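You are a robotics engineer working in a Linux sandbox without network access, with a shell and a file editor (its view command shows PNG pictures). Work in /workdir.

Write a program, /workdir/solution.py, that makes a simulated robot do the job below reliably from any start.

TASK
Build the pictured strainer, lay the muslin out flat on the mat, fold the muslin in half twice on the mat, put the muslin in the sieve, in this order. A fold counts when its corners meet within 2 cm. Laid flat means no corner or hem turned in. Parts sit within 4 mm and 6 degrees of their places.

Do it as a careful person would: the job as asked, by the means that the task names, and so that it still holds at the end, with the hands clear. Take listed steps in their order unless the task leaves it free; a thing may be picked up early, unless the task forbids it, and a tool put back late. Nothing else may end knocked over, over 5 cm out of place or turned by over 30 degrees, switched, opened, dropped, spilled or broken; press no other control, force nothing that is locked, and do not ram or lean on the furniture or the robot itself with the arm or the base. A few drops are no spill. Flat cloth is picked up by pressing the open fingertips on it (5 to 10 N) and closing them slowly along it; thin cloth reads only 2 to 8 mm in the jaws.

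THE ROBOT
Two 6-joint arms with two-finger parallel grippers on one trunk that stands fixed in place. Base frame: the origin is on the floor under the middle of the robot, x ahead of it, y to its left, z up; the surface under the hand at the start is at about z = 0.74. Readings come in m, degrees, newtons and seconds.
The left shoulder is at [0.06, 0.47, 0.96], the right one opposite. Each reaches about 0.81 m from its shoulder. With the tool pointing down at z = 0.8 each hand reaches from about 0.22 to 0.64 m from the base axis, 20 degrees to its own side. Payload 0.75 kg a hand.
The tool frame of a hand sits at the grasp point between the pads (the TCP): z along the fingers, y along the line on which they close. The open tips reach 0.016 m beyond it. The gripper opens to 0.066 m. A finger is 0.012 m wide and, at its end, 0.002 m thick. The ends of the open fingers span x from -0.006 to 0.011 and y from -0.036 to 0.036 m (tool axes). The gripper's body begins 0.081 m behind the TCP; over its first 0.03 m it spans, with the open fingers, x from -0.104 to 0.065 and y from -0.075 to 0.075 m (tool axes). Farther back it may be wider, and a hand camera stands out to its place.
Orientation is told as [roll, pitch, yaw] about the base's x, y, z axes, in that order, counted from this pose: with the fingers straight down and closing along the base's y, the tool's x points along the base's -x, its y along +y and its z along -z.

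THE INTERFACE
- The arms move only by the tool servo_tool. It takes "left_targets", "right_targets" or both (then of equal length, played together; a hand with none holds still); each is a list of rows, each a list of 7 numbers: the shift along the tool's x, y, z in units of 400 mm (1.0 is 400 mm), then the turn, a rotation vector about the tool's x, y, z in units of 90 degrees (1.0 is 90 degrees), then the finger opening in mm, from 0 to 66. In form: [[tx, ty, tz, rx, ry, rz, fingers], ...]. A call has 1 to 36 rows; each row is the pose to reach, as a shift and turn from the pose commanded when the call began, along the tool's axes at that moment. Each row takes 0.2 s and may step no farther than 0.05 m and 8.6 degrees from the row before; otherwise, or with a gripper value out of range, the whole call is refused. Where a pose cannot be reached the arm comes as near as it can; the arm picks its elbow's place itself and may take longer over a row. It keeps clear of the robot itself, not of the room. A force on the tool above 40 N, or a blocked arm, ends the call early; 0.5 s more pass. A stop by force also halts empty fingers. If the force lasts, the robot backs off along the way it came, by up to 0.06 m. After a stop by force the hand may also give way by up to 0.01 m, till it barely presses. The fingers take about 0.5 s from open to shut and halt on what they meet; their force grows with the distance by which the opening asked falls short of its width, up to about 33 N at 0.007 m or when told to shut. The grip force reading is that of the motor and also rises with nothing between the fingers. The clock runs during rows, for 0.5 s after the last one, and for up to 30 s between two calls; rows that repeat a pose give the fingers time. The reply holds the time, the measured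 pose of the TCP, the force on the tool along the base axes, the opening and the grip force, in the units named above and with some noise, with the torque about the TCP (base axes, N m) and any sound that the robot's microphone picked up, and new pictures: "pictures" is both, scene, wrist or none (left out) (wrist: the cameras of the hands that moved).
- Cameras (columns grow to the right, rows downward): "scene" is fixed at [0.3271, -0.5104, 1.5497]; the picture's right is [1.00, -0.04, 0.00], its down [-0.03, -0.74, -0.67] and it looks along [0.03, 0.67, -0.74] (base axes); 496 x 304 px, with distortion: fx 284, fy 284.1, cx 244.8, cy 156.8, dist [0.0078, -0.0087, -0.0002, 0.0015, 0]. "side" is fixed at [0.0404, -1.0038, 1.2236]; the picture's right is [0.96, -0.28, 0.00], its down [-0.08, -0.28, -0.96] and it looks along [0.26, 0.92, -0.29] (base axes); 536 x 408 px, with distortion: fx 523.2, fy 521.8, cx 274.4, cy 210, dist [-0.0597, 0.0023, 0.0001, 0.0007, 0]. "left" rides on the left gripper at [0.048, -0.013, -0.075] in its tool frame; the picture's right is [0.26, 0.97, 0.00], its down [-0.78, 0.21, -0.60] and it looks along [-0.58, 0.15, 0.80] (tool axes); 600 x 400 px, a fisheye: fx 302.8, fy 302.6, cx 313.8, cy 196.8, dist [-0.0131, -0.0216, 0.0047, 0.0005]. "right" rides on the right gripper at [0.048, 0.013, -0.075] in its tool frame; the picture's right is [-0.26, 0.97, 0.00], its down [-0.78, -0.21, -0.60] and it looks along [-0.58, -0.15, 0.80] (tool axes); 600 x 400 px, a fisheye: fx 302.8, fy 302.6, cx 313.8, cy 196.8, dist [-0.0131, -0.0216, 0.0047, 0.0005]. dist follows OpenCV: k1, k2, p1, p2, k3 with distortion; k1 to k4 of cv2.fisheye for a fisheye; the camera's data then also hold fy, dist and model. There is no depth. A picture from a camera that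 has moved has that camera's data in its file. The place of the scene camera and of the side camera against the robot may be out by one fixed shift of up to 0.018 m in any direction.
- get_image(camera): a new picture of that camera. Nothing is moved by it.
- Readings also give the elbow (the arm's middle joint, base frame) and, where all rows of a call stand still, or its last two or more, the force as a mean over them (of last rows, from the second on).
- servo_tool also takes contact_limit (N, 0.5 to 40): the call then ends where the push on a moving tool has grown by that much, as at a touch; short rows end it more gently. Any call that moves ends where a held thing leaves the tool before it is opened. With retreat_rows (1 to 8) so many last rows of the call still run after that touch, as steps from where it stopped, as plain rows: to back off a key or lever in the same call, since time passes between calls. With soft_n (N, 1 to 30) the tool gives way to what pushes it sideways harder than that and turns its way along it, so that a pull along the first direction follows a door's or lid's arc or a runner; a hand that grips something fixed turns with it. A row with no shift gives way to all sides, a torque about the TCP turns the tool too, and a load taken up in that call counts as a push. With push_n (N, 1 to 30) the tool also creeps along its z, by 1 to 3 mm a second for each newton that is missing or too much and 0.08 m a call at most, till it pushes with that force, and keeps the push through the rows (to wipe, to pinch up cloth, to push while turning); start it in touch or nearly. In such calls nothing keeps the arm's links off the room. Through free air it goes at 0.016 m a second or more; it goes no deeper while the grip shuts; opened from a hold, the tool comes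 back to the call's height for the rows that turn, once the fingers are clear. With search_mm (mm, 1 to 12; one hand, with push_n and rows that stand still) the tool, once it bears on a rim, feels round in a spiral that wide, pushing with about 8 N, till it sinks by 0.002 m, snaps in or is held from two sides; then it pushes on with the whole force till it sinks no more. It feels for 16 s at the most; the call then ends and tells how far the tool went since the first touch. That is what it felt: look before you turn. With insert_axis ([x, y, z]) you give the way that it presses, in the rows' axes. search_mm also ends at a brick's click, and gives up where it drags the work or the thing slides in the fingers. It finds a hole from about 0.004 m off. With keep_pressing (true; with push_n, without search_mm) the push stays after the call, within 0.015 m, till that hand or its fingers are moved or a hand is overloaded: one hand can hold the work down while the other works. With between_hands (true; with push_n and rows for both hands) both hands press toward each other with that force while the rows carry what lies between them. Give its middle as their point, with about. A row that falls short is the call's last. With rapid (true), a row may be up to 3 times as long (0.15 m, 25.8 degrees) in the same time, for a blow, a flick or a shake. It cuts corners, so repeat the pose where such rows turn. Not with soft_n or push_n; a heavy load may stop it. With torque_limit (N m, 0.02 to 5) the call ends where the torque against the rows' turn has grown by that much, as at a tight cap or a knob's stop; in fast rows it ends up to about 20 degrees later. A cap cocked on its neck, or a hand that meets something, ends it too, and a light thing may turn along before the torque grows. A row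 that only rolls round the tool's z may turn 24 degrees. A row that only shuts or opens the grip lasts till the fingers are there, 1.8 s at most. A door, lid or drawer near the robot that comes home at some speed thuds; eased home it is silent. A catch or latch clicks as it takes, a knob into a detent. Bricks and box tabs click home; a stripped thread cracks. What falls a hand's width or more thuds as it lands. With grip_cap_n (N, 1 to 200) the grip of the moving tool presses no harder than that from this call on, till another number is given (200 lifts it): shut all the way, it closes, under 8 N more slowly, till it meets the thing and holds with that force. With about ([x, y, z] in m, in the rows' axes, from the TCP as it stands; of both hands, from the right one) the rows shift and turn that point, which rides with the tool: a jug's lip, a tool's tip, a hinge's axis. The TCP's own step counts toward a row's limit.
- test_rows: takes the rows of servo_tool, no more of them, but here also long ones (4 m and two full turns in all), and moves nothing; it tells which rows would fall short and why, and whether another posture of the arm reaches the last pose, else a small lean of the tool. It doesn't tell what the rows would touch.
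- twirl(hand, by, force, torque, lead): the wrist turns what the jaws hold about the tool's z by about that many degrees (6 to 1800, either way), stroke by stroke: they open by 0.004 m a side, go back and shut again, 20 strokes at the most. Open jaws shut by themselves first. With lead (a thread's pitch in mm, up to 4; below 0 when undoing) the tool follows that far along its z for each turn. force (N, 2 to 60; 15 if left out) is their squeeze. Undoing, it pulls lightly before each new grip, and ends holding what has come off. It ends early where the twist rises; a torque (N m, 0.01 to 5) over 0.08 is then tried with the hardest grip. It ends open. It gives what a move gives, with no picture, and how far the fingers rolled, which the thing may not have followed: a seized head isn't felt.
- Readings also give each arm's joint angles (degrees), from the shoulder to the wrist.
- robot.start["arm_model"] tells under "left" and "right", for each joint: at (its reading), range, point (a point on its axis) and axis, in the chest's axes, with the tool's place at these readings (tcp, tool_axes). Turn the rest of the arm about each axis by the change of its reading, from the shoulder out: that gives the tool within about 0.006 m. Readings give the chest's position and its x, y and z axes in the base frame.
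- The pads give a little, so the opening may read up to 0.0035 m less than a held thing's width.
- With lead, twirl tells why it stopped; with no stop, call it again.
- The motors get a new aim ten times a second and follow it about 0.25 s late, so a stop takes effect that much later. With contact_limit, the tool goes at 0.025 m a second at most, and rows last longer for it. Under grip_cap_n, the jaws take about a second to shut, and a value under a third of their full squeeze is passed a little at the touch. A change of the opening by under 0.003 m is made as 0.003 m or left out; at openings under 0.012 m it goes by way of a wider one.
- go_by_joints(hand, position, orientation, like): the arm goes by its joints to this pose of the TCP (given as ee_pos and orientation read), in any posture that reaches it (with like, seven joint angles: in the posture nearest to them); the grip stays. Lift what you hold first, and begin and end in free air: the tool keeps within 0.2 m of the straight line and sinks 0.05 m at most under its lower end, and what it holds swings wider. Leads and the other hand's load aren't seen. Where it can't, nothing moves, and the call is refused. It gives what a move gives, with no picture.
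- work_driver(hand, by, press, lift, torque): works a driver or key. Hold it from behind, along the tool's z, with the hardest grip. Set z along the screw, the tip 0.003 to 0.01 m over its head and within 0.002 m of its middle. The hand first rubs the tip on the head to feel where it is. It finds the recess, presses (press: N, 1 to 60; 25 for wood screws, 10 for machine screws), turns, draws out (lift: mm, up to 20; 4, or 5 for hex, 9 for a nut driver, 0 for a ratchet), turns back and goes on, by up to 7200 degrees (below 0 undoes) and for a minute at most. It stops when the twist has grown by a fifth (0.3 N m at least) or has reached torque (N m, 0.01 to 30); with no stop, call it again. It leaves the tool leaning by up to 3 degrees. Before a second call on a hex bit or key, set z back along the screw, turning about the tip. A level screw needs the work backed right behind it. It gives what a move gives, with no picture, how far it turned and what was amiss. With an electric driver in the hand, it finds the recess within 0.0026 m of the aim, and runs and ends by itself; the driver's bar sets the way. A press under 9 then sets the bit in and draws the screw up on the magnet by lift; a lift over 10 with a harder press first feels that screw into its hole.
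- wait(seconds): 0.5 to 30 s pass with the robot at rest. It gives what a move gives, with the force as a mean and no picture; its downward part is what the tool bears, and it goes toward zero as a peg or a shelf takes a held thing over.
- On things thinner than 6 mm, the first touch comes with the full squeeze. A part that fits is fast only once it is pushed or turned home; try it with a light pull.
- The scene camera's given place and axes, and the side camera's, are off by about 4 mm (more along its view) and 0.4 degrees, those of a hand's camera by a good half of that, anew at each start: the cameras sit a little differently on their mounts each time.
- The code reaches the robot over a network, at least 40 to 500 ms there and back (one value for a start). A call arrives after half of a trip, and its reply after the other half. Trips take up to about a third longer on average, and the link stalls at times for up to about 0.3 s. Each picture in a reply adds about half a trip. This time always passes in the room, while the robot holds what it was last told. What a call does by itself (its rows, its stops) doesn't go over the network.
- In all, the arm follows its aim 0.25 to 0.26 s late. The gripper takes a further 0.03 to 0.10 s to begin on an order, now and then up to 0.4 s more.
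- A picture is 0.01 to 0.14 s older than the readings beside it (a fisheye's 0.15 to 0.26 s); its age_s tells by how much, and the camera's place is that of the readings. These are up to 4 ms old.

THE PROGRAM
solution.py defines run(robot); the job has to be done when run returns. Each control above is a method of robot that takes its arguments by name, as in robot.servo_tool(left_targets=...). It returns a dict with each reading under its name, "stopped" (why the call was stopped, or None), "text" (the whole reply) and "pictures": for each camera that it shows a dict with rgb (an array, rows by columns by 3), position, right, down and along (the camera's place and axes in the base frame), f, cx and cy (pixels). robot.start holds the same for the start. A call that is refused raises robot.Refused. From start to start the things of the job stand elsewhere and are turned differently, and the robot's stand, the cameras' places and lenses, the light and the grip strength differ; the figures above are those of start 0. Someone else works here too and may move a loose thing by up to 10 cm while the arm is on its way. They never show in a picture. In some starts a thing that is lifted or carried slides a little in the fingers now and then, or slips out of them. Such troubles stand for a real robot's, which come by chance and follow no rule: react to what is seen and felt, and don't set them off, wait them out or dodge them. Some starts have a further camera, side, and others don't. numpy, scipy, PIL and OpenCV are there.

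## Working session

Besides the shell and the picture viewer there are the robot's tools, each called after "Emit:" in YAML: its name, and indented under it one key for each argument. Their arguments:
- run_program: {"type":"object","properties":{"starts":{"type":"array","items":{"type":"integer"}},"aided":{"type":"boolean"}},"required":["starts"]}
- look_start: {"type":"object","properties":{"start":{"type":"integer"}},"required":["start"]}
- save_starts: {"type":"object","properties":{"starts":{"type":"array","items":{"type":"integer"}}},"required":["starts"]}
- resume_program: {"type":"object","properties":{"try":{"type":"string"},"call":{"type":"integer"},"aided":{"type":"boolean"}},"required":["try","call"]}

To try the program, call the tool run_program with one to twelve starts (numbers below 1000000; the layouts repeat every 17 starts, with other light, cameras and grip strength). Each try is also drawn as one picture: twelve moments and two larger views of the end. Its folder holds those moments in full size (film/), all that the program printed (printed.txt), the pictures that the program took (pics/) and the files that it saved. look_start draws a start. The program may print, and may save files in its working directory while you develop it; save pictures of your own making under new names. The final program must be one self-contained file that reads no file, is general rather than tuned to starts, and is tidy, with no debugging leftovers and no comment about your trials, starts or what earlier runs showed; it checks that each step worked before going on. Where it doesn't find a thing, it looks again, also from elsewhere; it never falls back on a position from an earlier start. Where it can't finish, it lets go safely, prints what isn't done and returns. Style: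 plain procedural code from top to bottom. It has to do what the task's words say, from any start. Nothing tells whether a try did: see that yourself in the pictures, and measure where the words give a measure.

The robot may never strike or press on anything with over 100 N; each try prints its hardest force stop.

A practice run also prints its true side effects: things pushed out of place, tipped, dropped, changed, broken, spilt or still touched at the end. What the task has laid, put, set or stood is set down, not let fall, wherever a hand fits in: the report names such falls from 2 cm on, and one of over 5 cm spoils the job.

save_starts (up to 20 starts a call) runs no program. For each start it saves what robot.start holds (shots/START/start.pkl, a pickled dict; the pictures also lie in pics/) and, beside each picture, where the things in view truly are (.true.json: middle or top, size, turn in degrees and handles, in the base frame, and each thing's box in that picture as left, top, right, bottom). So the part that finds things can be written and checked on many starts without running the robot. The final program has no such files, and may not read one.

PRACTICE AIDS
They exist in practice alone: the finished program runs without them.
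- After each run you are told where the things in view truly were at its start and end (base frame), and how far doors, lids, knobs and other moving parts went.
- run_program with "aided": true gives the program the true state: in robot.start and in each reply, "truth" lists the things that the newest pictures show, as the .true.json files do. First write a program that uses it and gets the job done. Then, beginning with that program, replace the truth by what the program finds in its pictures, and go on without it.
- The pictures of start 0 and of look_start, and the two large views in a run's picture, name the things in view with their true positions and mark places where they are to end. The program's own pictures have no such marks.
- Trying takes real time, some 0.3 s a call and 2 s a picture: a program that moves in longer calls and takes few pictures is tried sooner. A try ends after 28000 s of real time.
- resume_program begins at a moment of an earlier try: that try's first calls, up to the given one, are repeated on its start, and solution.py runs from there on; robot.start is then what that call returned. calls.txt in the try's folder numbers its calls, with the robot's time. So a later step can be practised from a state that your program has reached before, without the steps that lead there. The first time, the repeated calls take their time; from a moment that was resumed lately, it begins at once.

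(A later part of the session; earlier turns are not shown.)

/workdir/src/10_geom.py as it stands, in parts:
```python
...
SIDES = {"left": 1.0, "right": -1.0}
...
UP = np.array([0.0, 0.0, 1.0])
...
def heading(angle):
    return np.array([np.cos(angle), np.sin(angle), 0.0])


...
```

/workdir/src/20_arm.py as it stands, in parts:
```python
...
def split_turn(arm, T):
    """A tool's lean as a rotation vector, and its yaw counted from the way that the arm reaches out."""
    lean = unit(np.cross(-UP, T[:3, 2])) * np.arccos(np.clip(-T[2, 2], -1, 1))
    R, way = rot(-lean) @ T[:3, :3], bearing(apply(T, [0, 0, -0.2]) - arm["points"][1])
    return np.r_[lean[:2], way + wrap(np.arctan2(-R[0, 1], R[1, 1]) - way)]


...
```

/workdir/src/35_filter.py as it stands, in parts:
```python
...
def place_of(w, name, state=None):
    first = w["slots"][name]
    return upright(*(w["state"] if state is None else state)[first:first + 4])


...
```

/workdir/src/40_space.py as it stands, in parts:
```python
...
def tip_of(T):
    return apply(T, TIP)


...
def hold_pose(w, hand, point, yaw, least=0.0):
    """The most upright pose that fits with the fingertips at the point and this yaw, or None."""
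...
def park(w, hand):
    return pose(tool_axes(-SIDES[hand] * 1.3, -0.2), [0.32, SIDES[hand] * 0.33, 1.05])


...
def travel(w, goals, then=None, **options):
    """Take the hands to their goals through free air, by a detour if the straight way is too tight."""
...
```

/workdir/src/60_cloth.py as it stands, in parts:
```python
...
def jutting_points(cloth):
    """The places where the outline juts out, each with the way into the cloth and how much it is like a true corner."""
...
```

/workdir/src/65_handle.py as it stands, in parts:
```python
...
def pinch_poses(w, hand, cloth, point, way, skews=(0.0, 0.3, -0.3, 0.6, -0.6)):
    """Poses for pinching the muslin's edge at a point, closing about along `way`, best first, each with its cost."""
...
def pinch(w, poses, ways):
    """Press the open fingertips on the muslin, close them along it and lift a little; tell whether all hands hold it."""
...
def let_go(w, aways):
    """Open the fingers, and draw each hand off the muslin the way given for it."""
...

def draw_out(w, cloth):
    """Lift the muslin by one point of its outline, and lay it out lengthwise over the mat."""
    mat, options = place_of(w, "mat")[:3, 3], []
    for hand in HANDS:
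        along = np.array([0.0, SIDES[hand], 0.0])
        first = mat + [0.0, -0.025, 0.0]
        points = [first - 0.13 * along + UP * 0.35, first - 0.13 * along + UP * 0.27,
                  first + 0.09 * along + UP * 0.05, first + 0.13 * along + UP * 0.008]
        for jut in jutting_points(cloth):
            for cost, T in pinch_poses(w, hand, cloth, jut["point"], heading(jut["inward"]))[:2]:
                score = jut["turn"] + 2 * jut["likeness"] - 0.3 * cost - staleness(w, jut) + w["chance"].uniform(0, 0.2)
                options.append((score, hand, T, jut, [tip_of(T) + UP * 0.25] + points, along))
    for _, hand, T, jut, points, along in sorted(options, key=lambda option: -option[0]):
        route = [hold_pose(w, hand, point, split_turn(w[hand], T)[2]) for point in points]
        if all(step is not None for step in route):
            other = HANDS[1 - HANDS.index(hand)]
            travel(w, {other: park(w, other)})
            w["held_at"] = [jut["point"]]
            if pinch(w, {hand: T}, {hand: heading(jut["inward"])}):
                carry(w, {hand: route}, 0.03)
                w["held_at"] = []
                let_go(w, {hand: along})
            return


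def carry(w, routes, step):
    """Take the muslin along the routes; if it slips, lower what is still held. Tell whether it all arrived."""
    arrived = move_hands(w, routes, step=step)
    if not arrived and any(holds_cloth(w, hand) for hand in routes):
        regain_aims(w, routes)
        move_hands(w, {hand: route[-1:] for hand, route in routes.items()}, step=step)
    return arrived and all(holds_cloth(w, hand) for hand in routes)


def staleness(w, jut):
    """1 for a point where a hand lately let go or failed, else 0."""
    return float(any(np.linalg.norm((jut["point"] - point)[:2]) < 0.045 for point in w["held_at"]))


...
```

```bash
cd /workdir && cat dev.py fake.py f1.py s1.py mm.py c1.py m1.py; ls runs; ls runs/010* | head -40
```

```text
# ---- development wrapper
import pickle as _pickle, traceback as _tb, time as _time, builtins as _b
_LOG = []
_OUT = []
_NOW = {"t": 0}
def print(*a):
    _OUT.append("[%3d %5.1f] " % (len(_LOG), _NOW["t"]) + " ".join(str(np.round(x, 4)) if isinstance(x, (np.ndarray, float)) else str(x) for x in a))
def _strip(r):
    r = dict(r); r["pictures"] = {c: {k: v for k, v in p.items() if k != "rgb"} for c, p in r.get("pictures", {}).items()}
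    return r
class _Rec:
    def __init__(s, robot): s.r = robot; s.start = robot.start; s.Refused = robot.Refused
    def __getattr__(s, name):
        def call(**k):
            try: r = getattr(s.r, name)(**k)
            except s.Refused as e:
                _LOG.append((name, k, {"refused": str(e)})); print("REFUSED", name, str(e)); raise
            _LOG.append((name, k, _strip(r))); _NOW["t"] = r.get("t", _NOW["t"])
            if r.get("stopped"): print("stopped:", r["stopped"])
            return r
        return call
_run = run
def run(robot):
    np.set_printoptions(precision=4, suppress=True, linewidth=200)
    t0 = _time.time(); c0 = _time.process_time()
    try: _run(_Rec(robot))
    except Exception: _OUT.append(_tb.format_exc()); _b.print(_OUT[-1][-400:])
    _pickle.dump((_strip(robot.start), _LOG), open("log.pkl", "wb"))
    open("log.txt", "w").write("\n".join(_OUT) + "\n")
    _b.print("wall %.0f cpu %.0f" % (_time.time() - t0, _time.process_time() - c0), _OUT[-1][-150:] if _OUT else "")
"""a kinematic stand-in for the robot, to catch slips in the code before a real try"""
import sys,pickle,numpy as np,cv2,os,json,glob
src=open('/workdir/solution.py').read();G={};exec(compile(src,'solution.py','exec'),G);globals().update({k:v for k,v in G.items() if k not in('print','__builtins__')})
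from c1 import truths
class Fake:
    class Refused(Exception): pass
    def __init__(s,k,poly):
        s.start=pickle.load(open(f'/workdir/shots/{k}/start.pkl','rb'));s.T=truths(k);s.start['truth']=[t for v in s.T.values() for t in v]
        s.w=new_world(s);s.aim={h:s.w[h]['read'] for h in HANDS};s.op={h:.066 for h in HANDS};s.t=0;s.polys=poly;s.n=0;s.q={h:s.w[h]['q'] for h in HANDS}
    def pic(s,h):
        p=dict(s.start['pictures'][h]);p['camera']=s.pose[h]@s.w[h]['mount'];uv=np.stack(np.indices((400,600))[::-1],-1).astype(float)
        d=sight_lines(p,uv);o=p['camera'][:3,3];P=o+d*((.744-o[2])/np.minimum(d[...,2],-1e-3))[...,None]
        m=s.T['mat'][0];L=apply(inv(upright(*m['centre'],np.radians(m['yaw']))),P);im=np.zeros((400,600,3),np.uint8)+np.uint8([150,190,215]);im[np.abs(L[...,:2]).max(2)<.15]=110
        poly=np.array(s.polys[min(s.n,len(s.polys)-1)]);poly=poly+(m['centre'][:2] if s.n else 0)
        im[(cross2(np.roll(poly,-1,0)-poly,P[...,None,:2]-poly)>0).all(2)]=245;p['rgb']=im;del p['camera'];return p
    def reply(s,hands=(),pictures='none'):
        r={'t':s.t,'stopped':None,'text':'','truth':s.start['truth']};s.pose={}
        for h in HANDS:
            q=solve_joints(s.w[h],s.aim[h],s.q[h])
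            if q is None: q=s.q[h];r['text']+=h+' hand out of reach'
            if ((q<s.w[h]['range'][:,0])|(q>s.w[h]['range'][:,1])).any(): print('JOINT LIMIT',h,np.degrees(q))
            s.q[h]=q;q=q+softness(s.w[h],q)[0];z=tip_of(chain(s.w[h],q)[0])[2];q=q if z>.744 else solve_joints(s.w[h],raised(chain(s.w[h],q)[0],.744-z),q);T=s.pose[h]=chain(s.w[h],q)[0];R=T[:3,:3]@DOWN
            r.update({h+'_ee_pos':T[:3,3],h+'_orientation':np.degrees([np.arctan2(R[2,1],R[2,2]),-np.arcsin(R[2,0]),np.arctan2(R[1,0],R[0,0])]),h+'_joint angles':np.insert(np.degrees(q),2,0),h+'_opening':s.op[h],h+'_wrist_force':[0,0,0],h+'_grasp_force':0})
        r['pictures']={h:s.pic(h) for h in hands} if pictures in('wrist','both') else {}
        return r
    def go_by_joints(s,hand,position,orientation,like):
        r,p,y=np.radians(orientation);s.aim[hand]=pose(tool_axes(y,p,r),position);s.t+=1;return s.reply()
    def get_image(s,camera): return {'pictures':{camera:s.pic(camera)} if camera in HANDS else {}}
    def wait(s,seconds): return s.reply()
    def servo_tool(s,pictures='none',**k):
        hs=[h for h in HANDS if h+'_targets' in k];A={h:s.aim[h] for h in hs};was=min(s.op.values());worst=np.ones(2)
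        for i in range(len(k[hs[0]+'_targets'])):
            for h in hs:
                r=np.array(k[h+'_targets'][i]);T=A[h]@from6(np.r_[r[:3]*.4,r[3:6]*np.pi/2]);d=to6(inv(s.aim[h])@T)
                assert np.linalg.norm(d[:3])<.05*(1+2*k.get('rapid',0)) and np.linalg.norm(d[3:])<.15*(1+2*k.get('rapid',0)),d
                s.aim[h]=T;s.op[h]=max(r[6]/1e3,.0016 if r[6] else .0031);q=solve_joints(s.w[h],T,s.q[h]);s.q[h]=s.q[h] if q is None else q
            B={h:arm_balls(s.w,h,s.aim[h]) for h in HANDS};g=gap_between(*B.values())
            b=s.T['strainer base'][0];rl=room_left(B['left'],[(upright(*b['centre'][:2],.868,np.radians(b['yaw'])),.122,.096),(upright(*b['centre'][:2],.892,np.radians(b['yaw'])),.088,.088)])
            worst=np.minimum(worst,[g,rl])
            s.t+=.2
        if worst.min()<0: print('CLASH call',len(G['_LOG']),worst)
        if was<.003 and min(s.op.values())>.003: s.n+=1
        s.t+=.7;return s.reply(hs,pictures)
POLY=[[[.5,-.29],[.62,-.3],[.63,-.22],[.54,-.18],[.49,-.23]],[[0,-.17],[.06,.03],[0,.11],[-.04,.04]],[[-.07,-.2],[.1,-.04],[-.07,.12]],[[-.12,-.13],[.1,-.12],[.12,.1],[-.08,.1]],[[-.12,-.13],[.12,-.13],[.12,.11],[-.12,.11]],[[-.12,-.13],[.0,-.13],[.0,.11],[-.12,.11]],[[-.12,-.13],[.0,-.13],[.0,-.01],[-.12,-.01]]]
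if __name__=='__main__':
    os.makedirs('/tmp/fk',exist_ok=True);os.chdir('/tmp/fk')
    for k in map(int,sys.argv[1:]):
        G['_LOG'].clear();G['_OUT'].clear();print('start',k);G['run'](Fake(k,POLY))
exec(open('rp.py').read())
from c1 import truths
class R: pass
def world(k):
    r=R();r.start=pickle.load(open(f'shots/{k}/start.pkl','rb'));w=new_world(r);T=truths(k);mat=T['mat'][0];base=T['strainer base'][0]
    assume(w,'mat',upright(*mat['centre'][:2],.744,wrap(np.radians(mat['yaw']),np.pi/2)))
    w["blocks"]["strainer"] = (upright(*base["centre"][:2], .868, np.radians(base["yaw"])), .122, .096)
    w["blocks"]["sieve"] = (upright(*base["centre"][:2], .892, np.radians(base["yaw"])), .088, .088)
    return w
if __name__=='__main__':
  for k in range(17):
    w=world(k);M=place_of(w,'mat');P=lambda x,y:apply(M,[x,y-.012,0])
    print(k,round(np.degrees(yaw_of(M))),end=' ');r=plan_fold(w,np.array([P(.12,.12),P(-.12,.12),P(-.12,-.12),P(.12,-.12)])[:,:2],True)
    if r is None: print(None)
import sys,glob,re
for d in sorted(glob.glob(f'runs/{sys.argv[1]}_start*'),key=lambda d:int(d.split('start')[1])):
    o=[]
    for l in open(d+'/log.txt'):
        n=l[1:4].strip()
        if m:=re.search(r'seen ([\d.]+) .*\]\] ([\d.]+)',l): o.append(f'| {n}: {m[1]}/{m[2]}')
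        elif m:=re.search(r'\] plan \S+ (\w+)',l): o.append('hem' if m[1]=='True' else 'two')
        elif 'fold plan' in l: o.append('FOLD')
        elif m:=re.search(r'lifted \[(.*)\]',l): o.append(','.join('%.1f'%(float(x)*1e3) for x in m[1].split(',')))
        elif 'stopped' in l: o.append(f'STOP@{n}')
        elif 'Error' in l: o.append(l.strip()[:30])
    print(d.split('_')[1],' '.join(o))
import sys,glob,cv2,numpy as np
# one row of maps for each start: mm.py run scale starts...
run,sc=sys.argv[1],float(sys.argv[2]);rows=[]
for s in sys.argv[3:]:
    ims=[cv2.resize(cv2.imread(f),None,fx=sc,fy=sc,interpolation=cv2.INTER_AREA) for f in sorted(glob.glob(f'runs/{run}_start{s}/map_*.png'))]
    cv2.putText(ims[0],s,(3,ims[0].shape[0]-5),0,.6,(0,0,255),2)
    n=1600//ims[0].shape[1]
    rows+=[np.hstack(ims[k:k+n]) for k in range(0,len(ims),n)]
W=max(r.shape[1] for r in rows);cv2.imwrite('v/a.png',np.vstack([np.pad(r,((0,0),(0,W-r.shape[1]),(0,0))) for r in rows]))
from rp import *
import json
class St:
    def __init__(s,k): s.start=pickle.load(open(f'/workdir/shots/{k}/start.pkl','rb'))
def truths(k):
    T={}
    for f in glob.glob(f'/workdir/shots/{k}/pics/*.true.json'):
        for t in json.load(open(f))['things']:
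            if 'centre' in t: T.setdefault(t['name'],[]);T[t['name']]+=[t] if all(t['centre']!=u['centre'] for u in T[t['name']]) else []
    return T
if __name__=='__main__':
  ims=[]
  for k in range(37):
    r=St(k);w=new_world(r);v=make_view(w,'right',r.start['pictures']['right']);T=truths(k)
    def col(p,rr=.015):
        g=np.mgrid[-rr:rr:9j,-rr:rr:9j].transpose(1,2,0);P=np.dstack([g+p[:2],np.full((9,9),p[2])]);uv=pixels(v,P);f=sample(v['free'],uv,0)>0
        return np.median(sample(v['smooth'],uv)[f],0) if f.sum()>20 else np.full(3,np.nan)
    m=col(T['mat'][0]['centre'],.08);c=col([.555,-.253,.765]);t=col([.66,-.1,.74],.05)
    b=lambda c:round(float(np.log(c[2]/c[0])),2)
    print(k,m.round(),c.round(),t.round(),np.percentile(v['rgb'].reshape(-1,3),99.7,axis=0),b(m),b(c),b(t))
    ims.append(label(v['rgb'],k))
  save('v/a.png',grid(ims[:36],6),.5)
from rp import *
s,L=load('005');w=new_world(Replay('005'))
tr={t['name']:t for t in s['truth'] if 'centre' in t}
HOLES=np.array([[x,y,0] for x in(-.106,.106) for y in(-.06,.06)])
shapes={'strainer base':lambda e:np.vstack([silhouette(rectangle(.122,.085,0,BLUER),.016,e)]+[circle(h,.0065,BRIGHTER,10) for h in HOLES]),
'mat':lambda e:silhouette(rectangle(.15,.15,0,BLUER,.01),.004,e),
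'sieve':lambda e:silhouette(rectangle(.088,.088,0,-GREENER),.034,e)}
for n in shapes: assume(w,n,upright(*tr[n]['centre'][:2],tr[n]['foot_top_z'][1],np.radians(tr[n]['yaw'])))
V=[]
for n,k,r in L:
    if n=='get_image':
        v=make_view(w,'left',r['pictures']['left']);V.append(v)
        if len(sys.argv)>1:
            p=r['pictures']['left'];l,_,rr=np.linalg.svd(np.c_[p['right'],p['down'],p['along']])
            v['q']=solve_joints(w['left'],pose(l@rr,p['position'])@inv(w['left']['mount']),v['q'])
        for name in shapes: observe(w,v,name,shapes[name])
    else: take_readings(w,r)
print(w['state'][12],np.sqrt(w['doubt'][12,12]),np.degrees(w['state'][:6]),mmdeg(w['state'][6:12]));sd=np.sqrt(np.diag(w['doubt']));print(np.degrees(sd[:6]),mmdeg(sd[6:12]))
for n in shapes: print(n,tr[n]['centre'],np.radians(tr[n]['yaw']))
for v in V: v['camera']=camera_pose(w,v)
del w['robot'];pickle.dump((w,V,tr),open('m1.pkl','wb'))
002_start1
003_start1
003_start4
004_start1
004_start4
005_start6
007_start0
008_start0
008_start1
008_start2
008_start3
008_start4
008_start5
009_start0
009_start1
009_start11
009_start12
009_start2
009_start3
009_start4
009_start6
010_start0
010_start1
010_start10
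010_start11
010_start2
010_start3
010_start4
010_start5
010_start6
010_start7
010_start8
010_start9
011_start2
012_start2
013_start2
014_start2
runs/010_start0:
calls.txt
ck_004.pkl
ck_015.pkl
ck_024.pkl
ck_033.pkl
ck_047.pkl
ck_057.pkl
ck_071.pkl
film
film.png
log.pkl
log.txt
map_006.png
map_016.png
map_025.png
map_034.png
map_048.png
map_059.png
map_074.png
pics
printed.txt
solution.py

runs/010_start1:
calls.txt
ck_004.pkl
ck_013.pkl
ck_024.pkl
ck_033.pkl
ck_047.pkl
ck_061.pkl
ck_075.pkl
film
film.png
log.pkl
log.txt
map_006.png
map_015.png
map_025.png
```

View /workdir/start0/pics/000_scene.png

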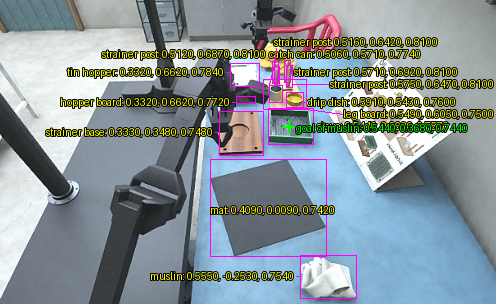

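```bash
cd /workdir && python3 - <<'E'
s=open('src/65_handle.py').read()
a=s.index('def draw_out');b=s.index('def carry')
s=s[:a]+'''def trail_route(w, hand, T):
    """Poses that lift the muslin from the pinch at T and trail it down across the mat, toward the hand's side; or None."""
    along, yaw = np.array([0.0, SIDES[hand], 0.0]), split_turn(w[hand], T)[2]
    for nearer in np.arange(0.0, 0.1, 0.015):
        middle = place_of(w, "mat")[:3, 3] + [-0.6 * nearer, -0.025, 0.0]
        points = [tip_of(T) + UP * 0.25, middle + (nearer - 0.13) * along + UP * (0.35 - nearer),
                  middle + (nearer - 0.13) * along + UP * (0.27 - nearer), middle + 0.09 * along + UP * 0.05,
                  middle + 0.13 * along + UP * 0.008]
        route = [hold_pose(w, hand, point, yaw) for point in points]
        if all(step is not None for step in route):
            return route
    return None


def draw_out(w, cloth):
    """Lift the muslin by one point of its outline, and lay it out lengthwise over the mat."""
    options = [(jut["turn"] + 2 * jut["likeness"] - 0.3 * cost - staleness(w, jut) + w["chance"].uniform(0, 0.2), hand, T, jut)
               for hand in HANDS for jut in jutting_points(cloth)
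               for cost, T in pinch_poses(w, hand, cloth, jut["point"], heading(jut["inward"]))[:2]]
    for _, hand, T, jut in sorted(options, key=lambda option: -option[0]):
        route = trail_route(w, hand, T)
        if route is not None:
            other = HANDS[1 - HANDS.index(hand)]
            travel(w, {other: park(w, other)})
            w["held_at"] = [jut["point"]]
            if pinch(w, {hand: T}, {hand: heading(jut["inward"])}):
                carry(w, {hand: route}, 0.03)
                w["held_at"] = []
                let_go(w, {hand: np.array([0.0, SIDES[hand], 0.0])})
            return


'''+s[b:]
open('src/65_handle.py','w').write(s)
E
./mk t5.py; time python3 fake.py 7 12 16; grep -c . /tmp/fk/log.txt; grep -E "plan|seen|Error" /tmp/fk/log.txt | cut -c1-150
```

```text
start 7
wall 9 cpu 9 [112 301.2] quad 0.0014 [0.1185 0.117  0.1185 0.117 ]
start 12
CLASH call 25 [-0.0019  0.0975]
CLASH call 26 [-0.0005  0.1071]
wall 8 cpu 8 [120 315.6] quad 0.0024 [0.1182 0.117  0.1182 0.117 ]
start 16
wall 8 cpu 8 [113 308.9] quad 0.0014 [0.1182 0.117  0.1189 0.117 ]
132
[  9  30.1]   cloth seen 0.20 [[0.544, -0.183, 0.741], [0.49, -0.228, 0.741], [0.584, -0.291, 0.767], [0.629, -0.221, 0.741]] 0.22 0.789 [0.07  0.116 
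[ 20  61.6]   cloth seen 0.23 [[0.544, -0.183, 0.741], [0.49, -0.228, 0.741], [0.584, -0.291, 0.767], [0.629, -0.221, 0.741]] 0.22 0.789 [0.07  0.116 
[ 20  61.6] plan 2.5465 False -1.0 0.1846 [-6.8895 -6.8895]
[ 40 113.4]   cloth seen 0.46 [[0.544, -0.183, 0.741], [0.49, -0.228, 0.741], [0.584, -0.291, 0.767], [0.629, -0.221, 0.741]] 0.22 0.789 [0.07  0.116 
[ 40 113.4] plan 4.1773 True 1.0 0.18 [ -6.912 173.088]
[ 66 174.8]   cloth seen 0.80 [[0.544, -0.183, 0.741], [0.49, -0.228, 0.741], [0.584, -0.291, 0.767], [0.629, -0.221, 0.741]] 0.22 0.789 [0.07  0.116 
[ 66 174.8] plan 5.5034 True -1.0 0.18 [-6.9197 -6.9197]
[ 92 239.6]   cloth seen 0.98 [[0.544, -0.183, 0.741], [0.49, -0.228, 0.741], [0.584, -0.291, 0.767], [0.629, -0.221, 0.741]] 0.22 0.789 [0.07  0.116 
[ 92 239.6] fold plan 0.7584 ('left', array([ 5.,  0., 90.]), array([0.3361, 0.1459, 0.7455])) ('right', array([ 0., -0., 90.]), array([ 0.3356, -0.06
[103 276.1]   cloth seen 0.49 [[0.544, -0.183, 0.741], [0.49, -0.228, 0.741], [0.584, -0.291, 0.767], [0.629, -0.221, 0.741]] 0.22 0.789 [0.07  0.116 
[103 276.1] fold plan 0.1143 ('left', array([ 0., -0.,  0.]), array([0.3736, 0.138 , 0.745 ]))
[113 308.9]   cloth seen 0.24 [[0.544, -0.183, 0.741], [0.49, -0.228, 0.741], [0.584, -0.291, 0.767], [0.629, -0.221, 0.741]] 0.22 0.789 [0.07  0.116 
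real	0m24.551s
user	0m24.112s
sys	0m0.661s
```

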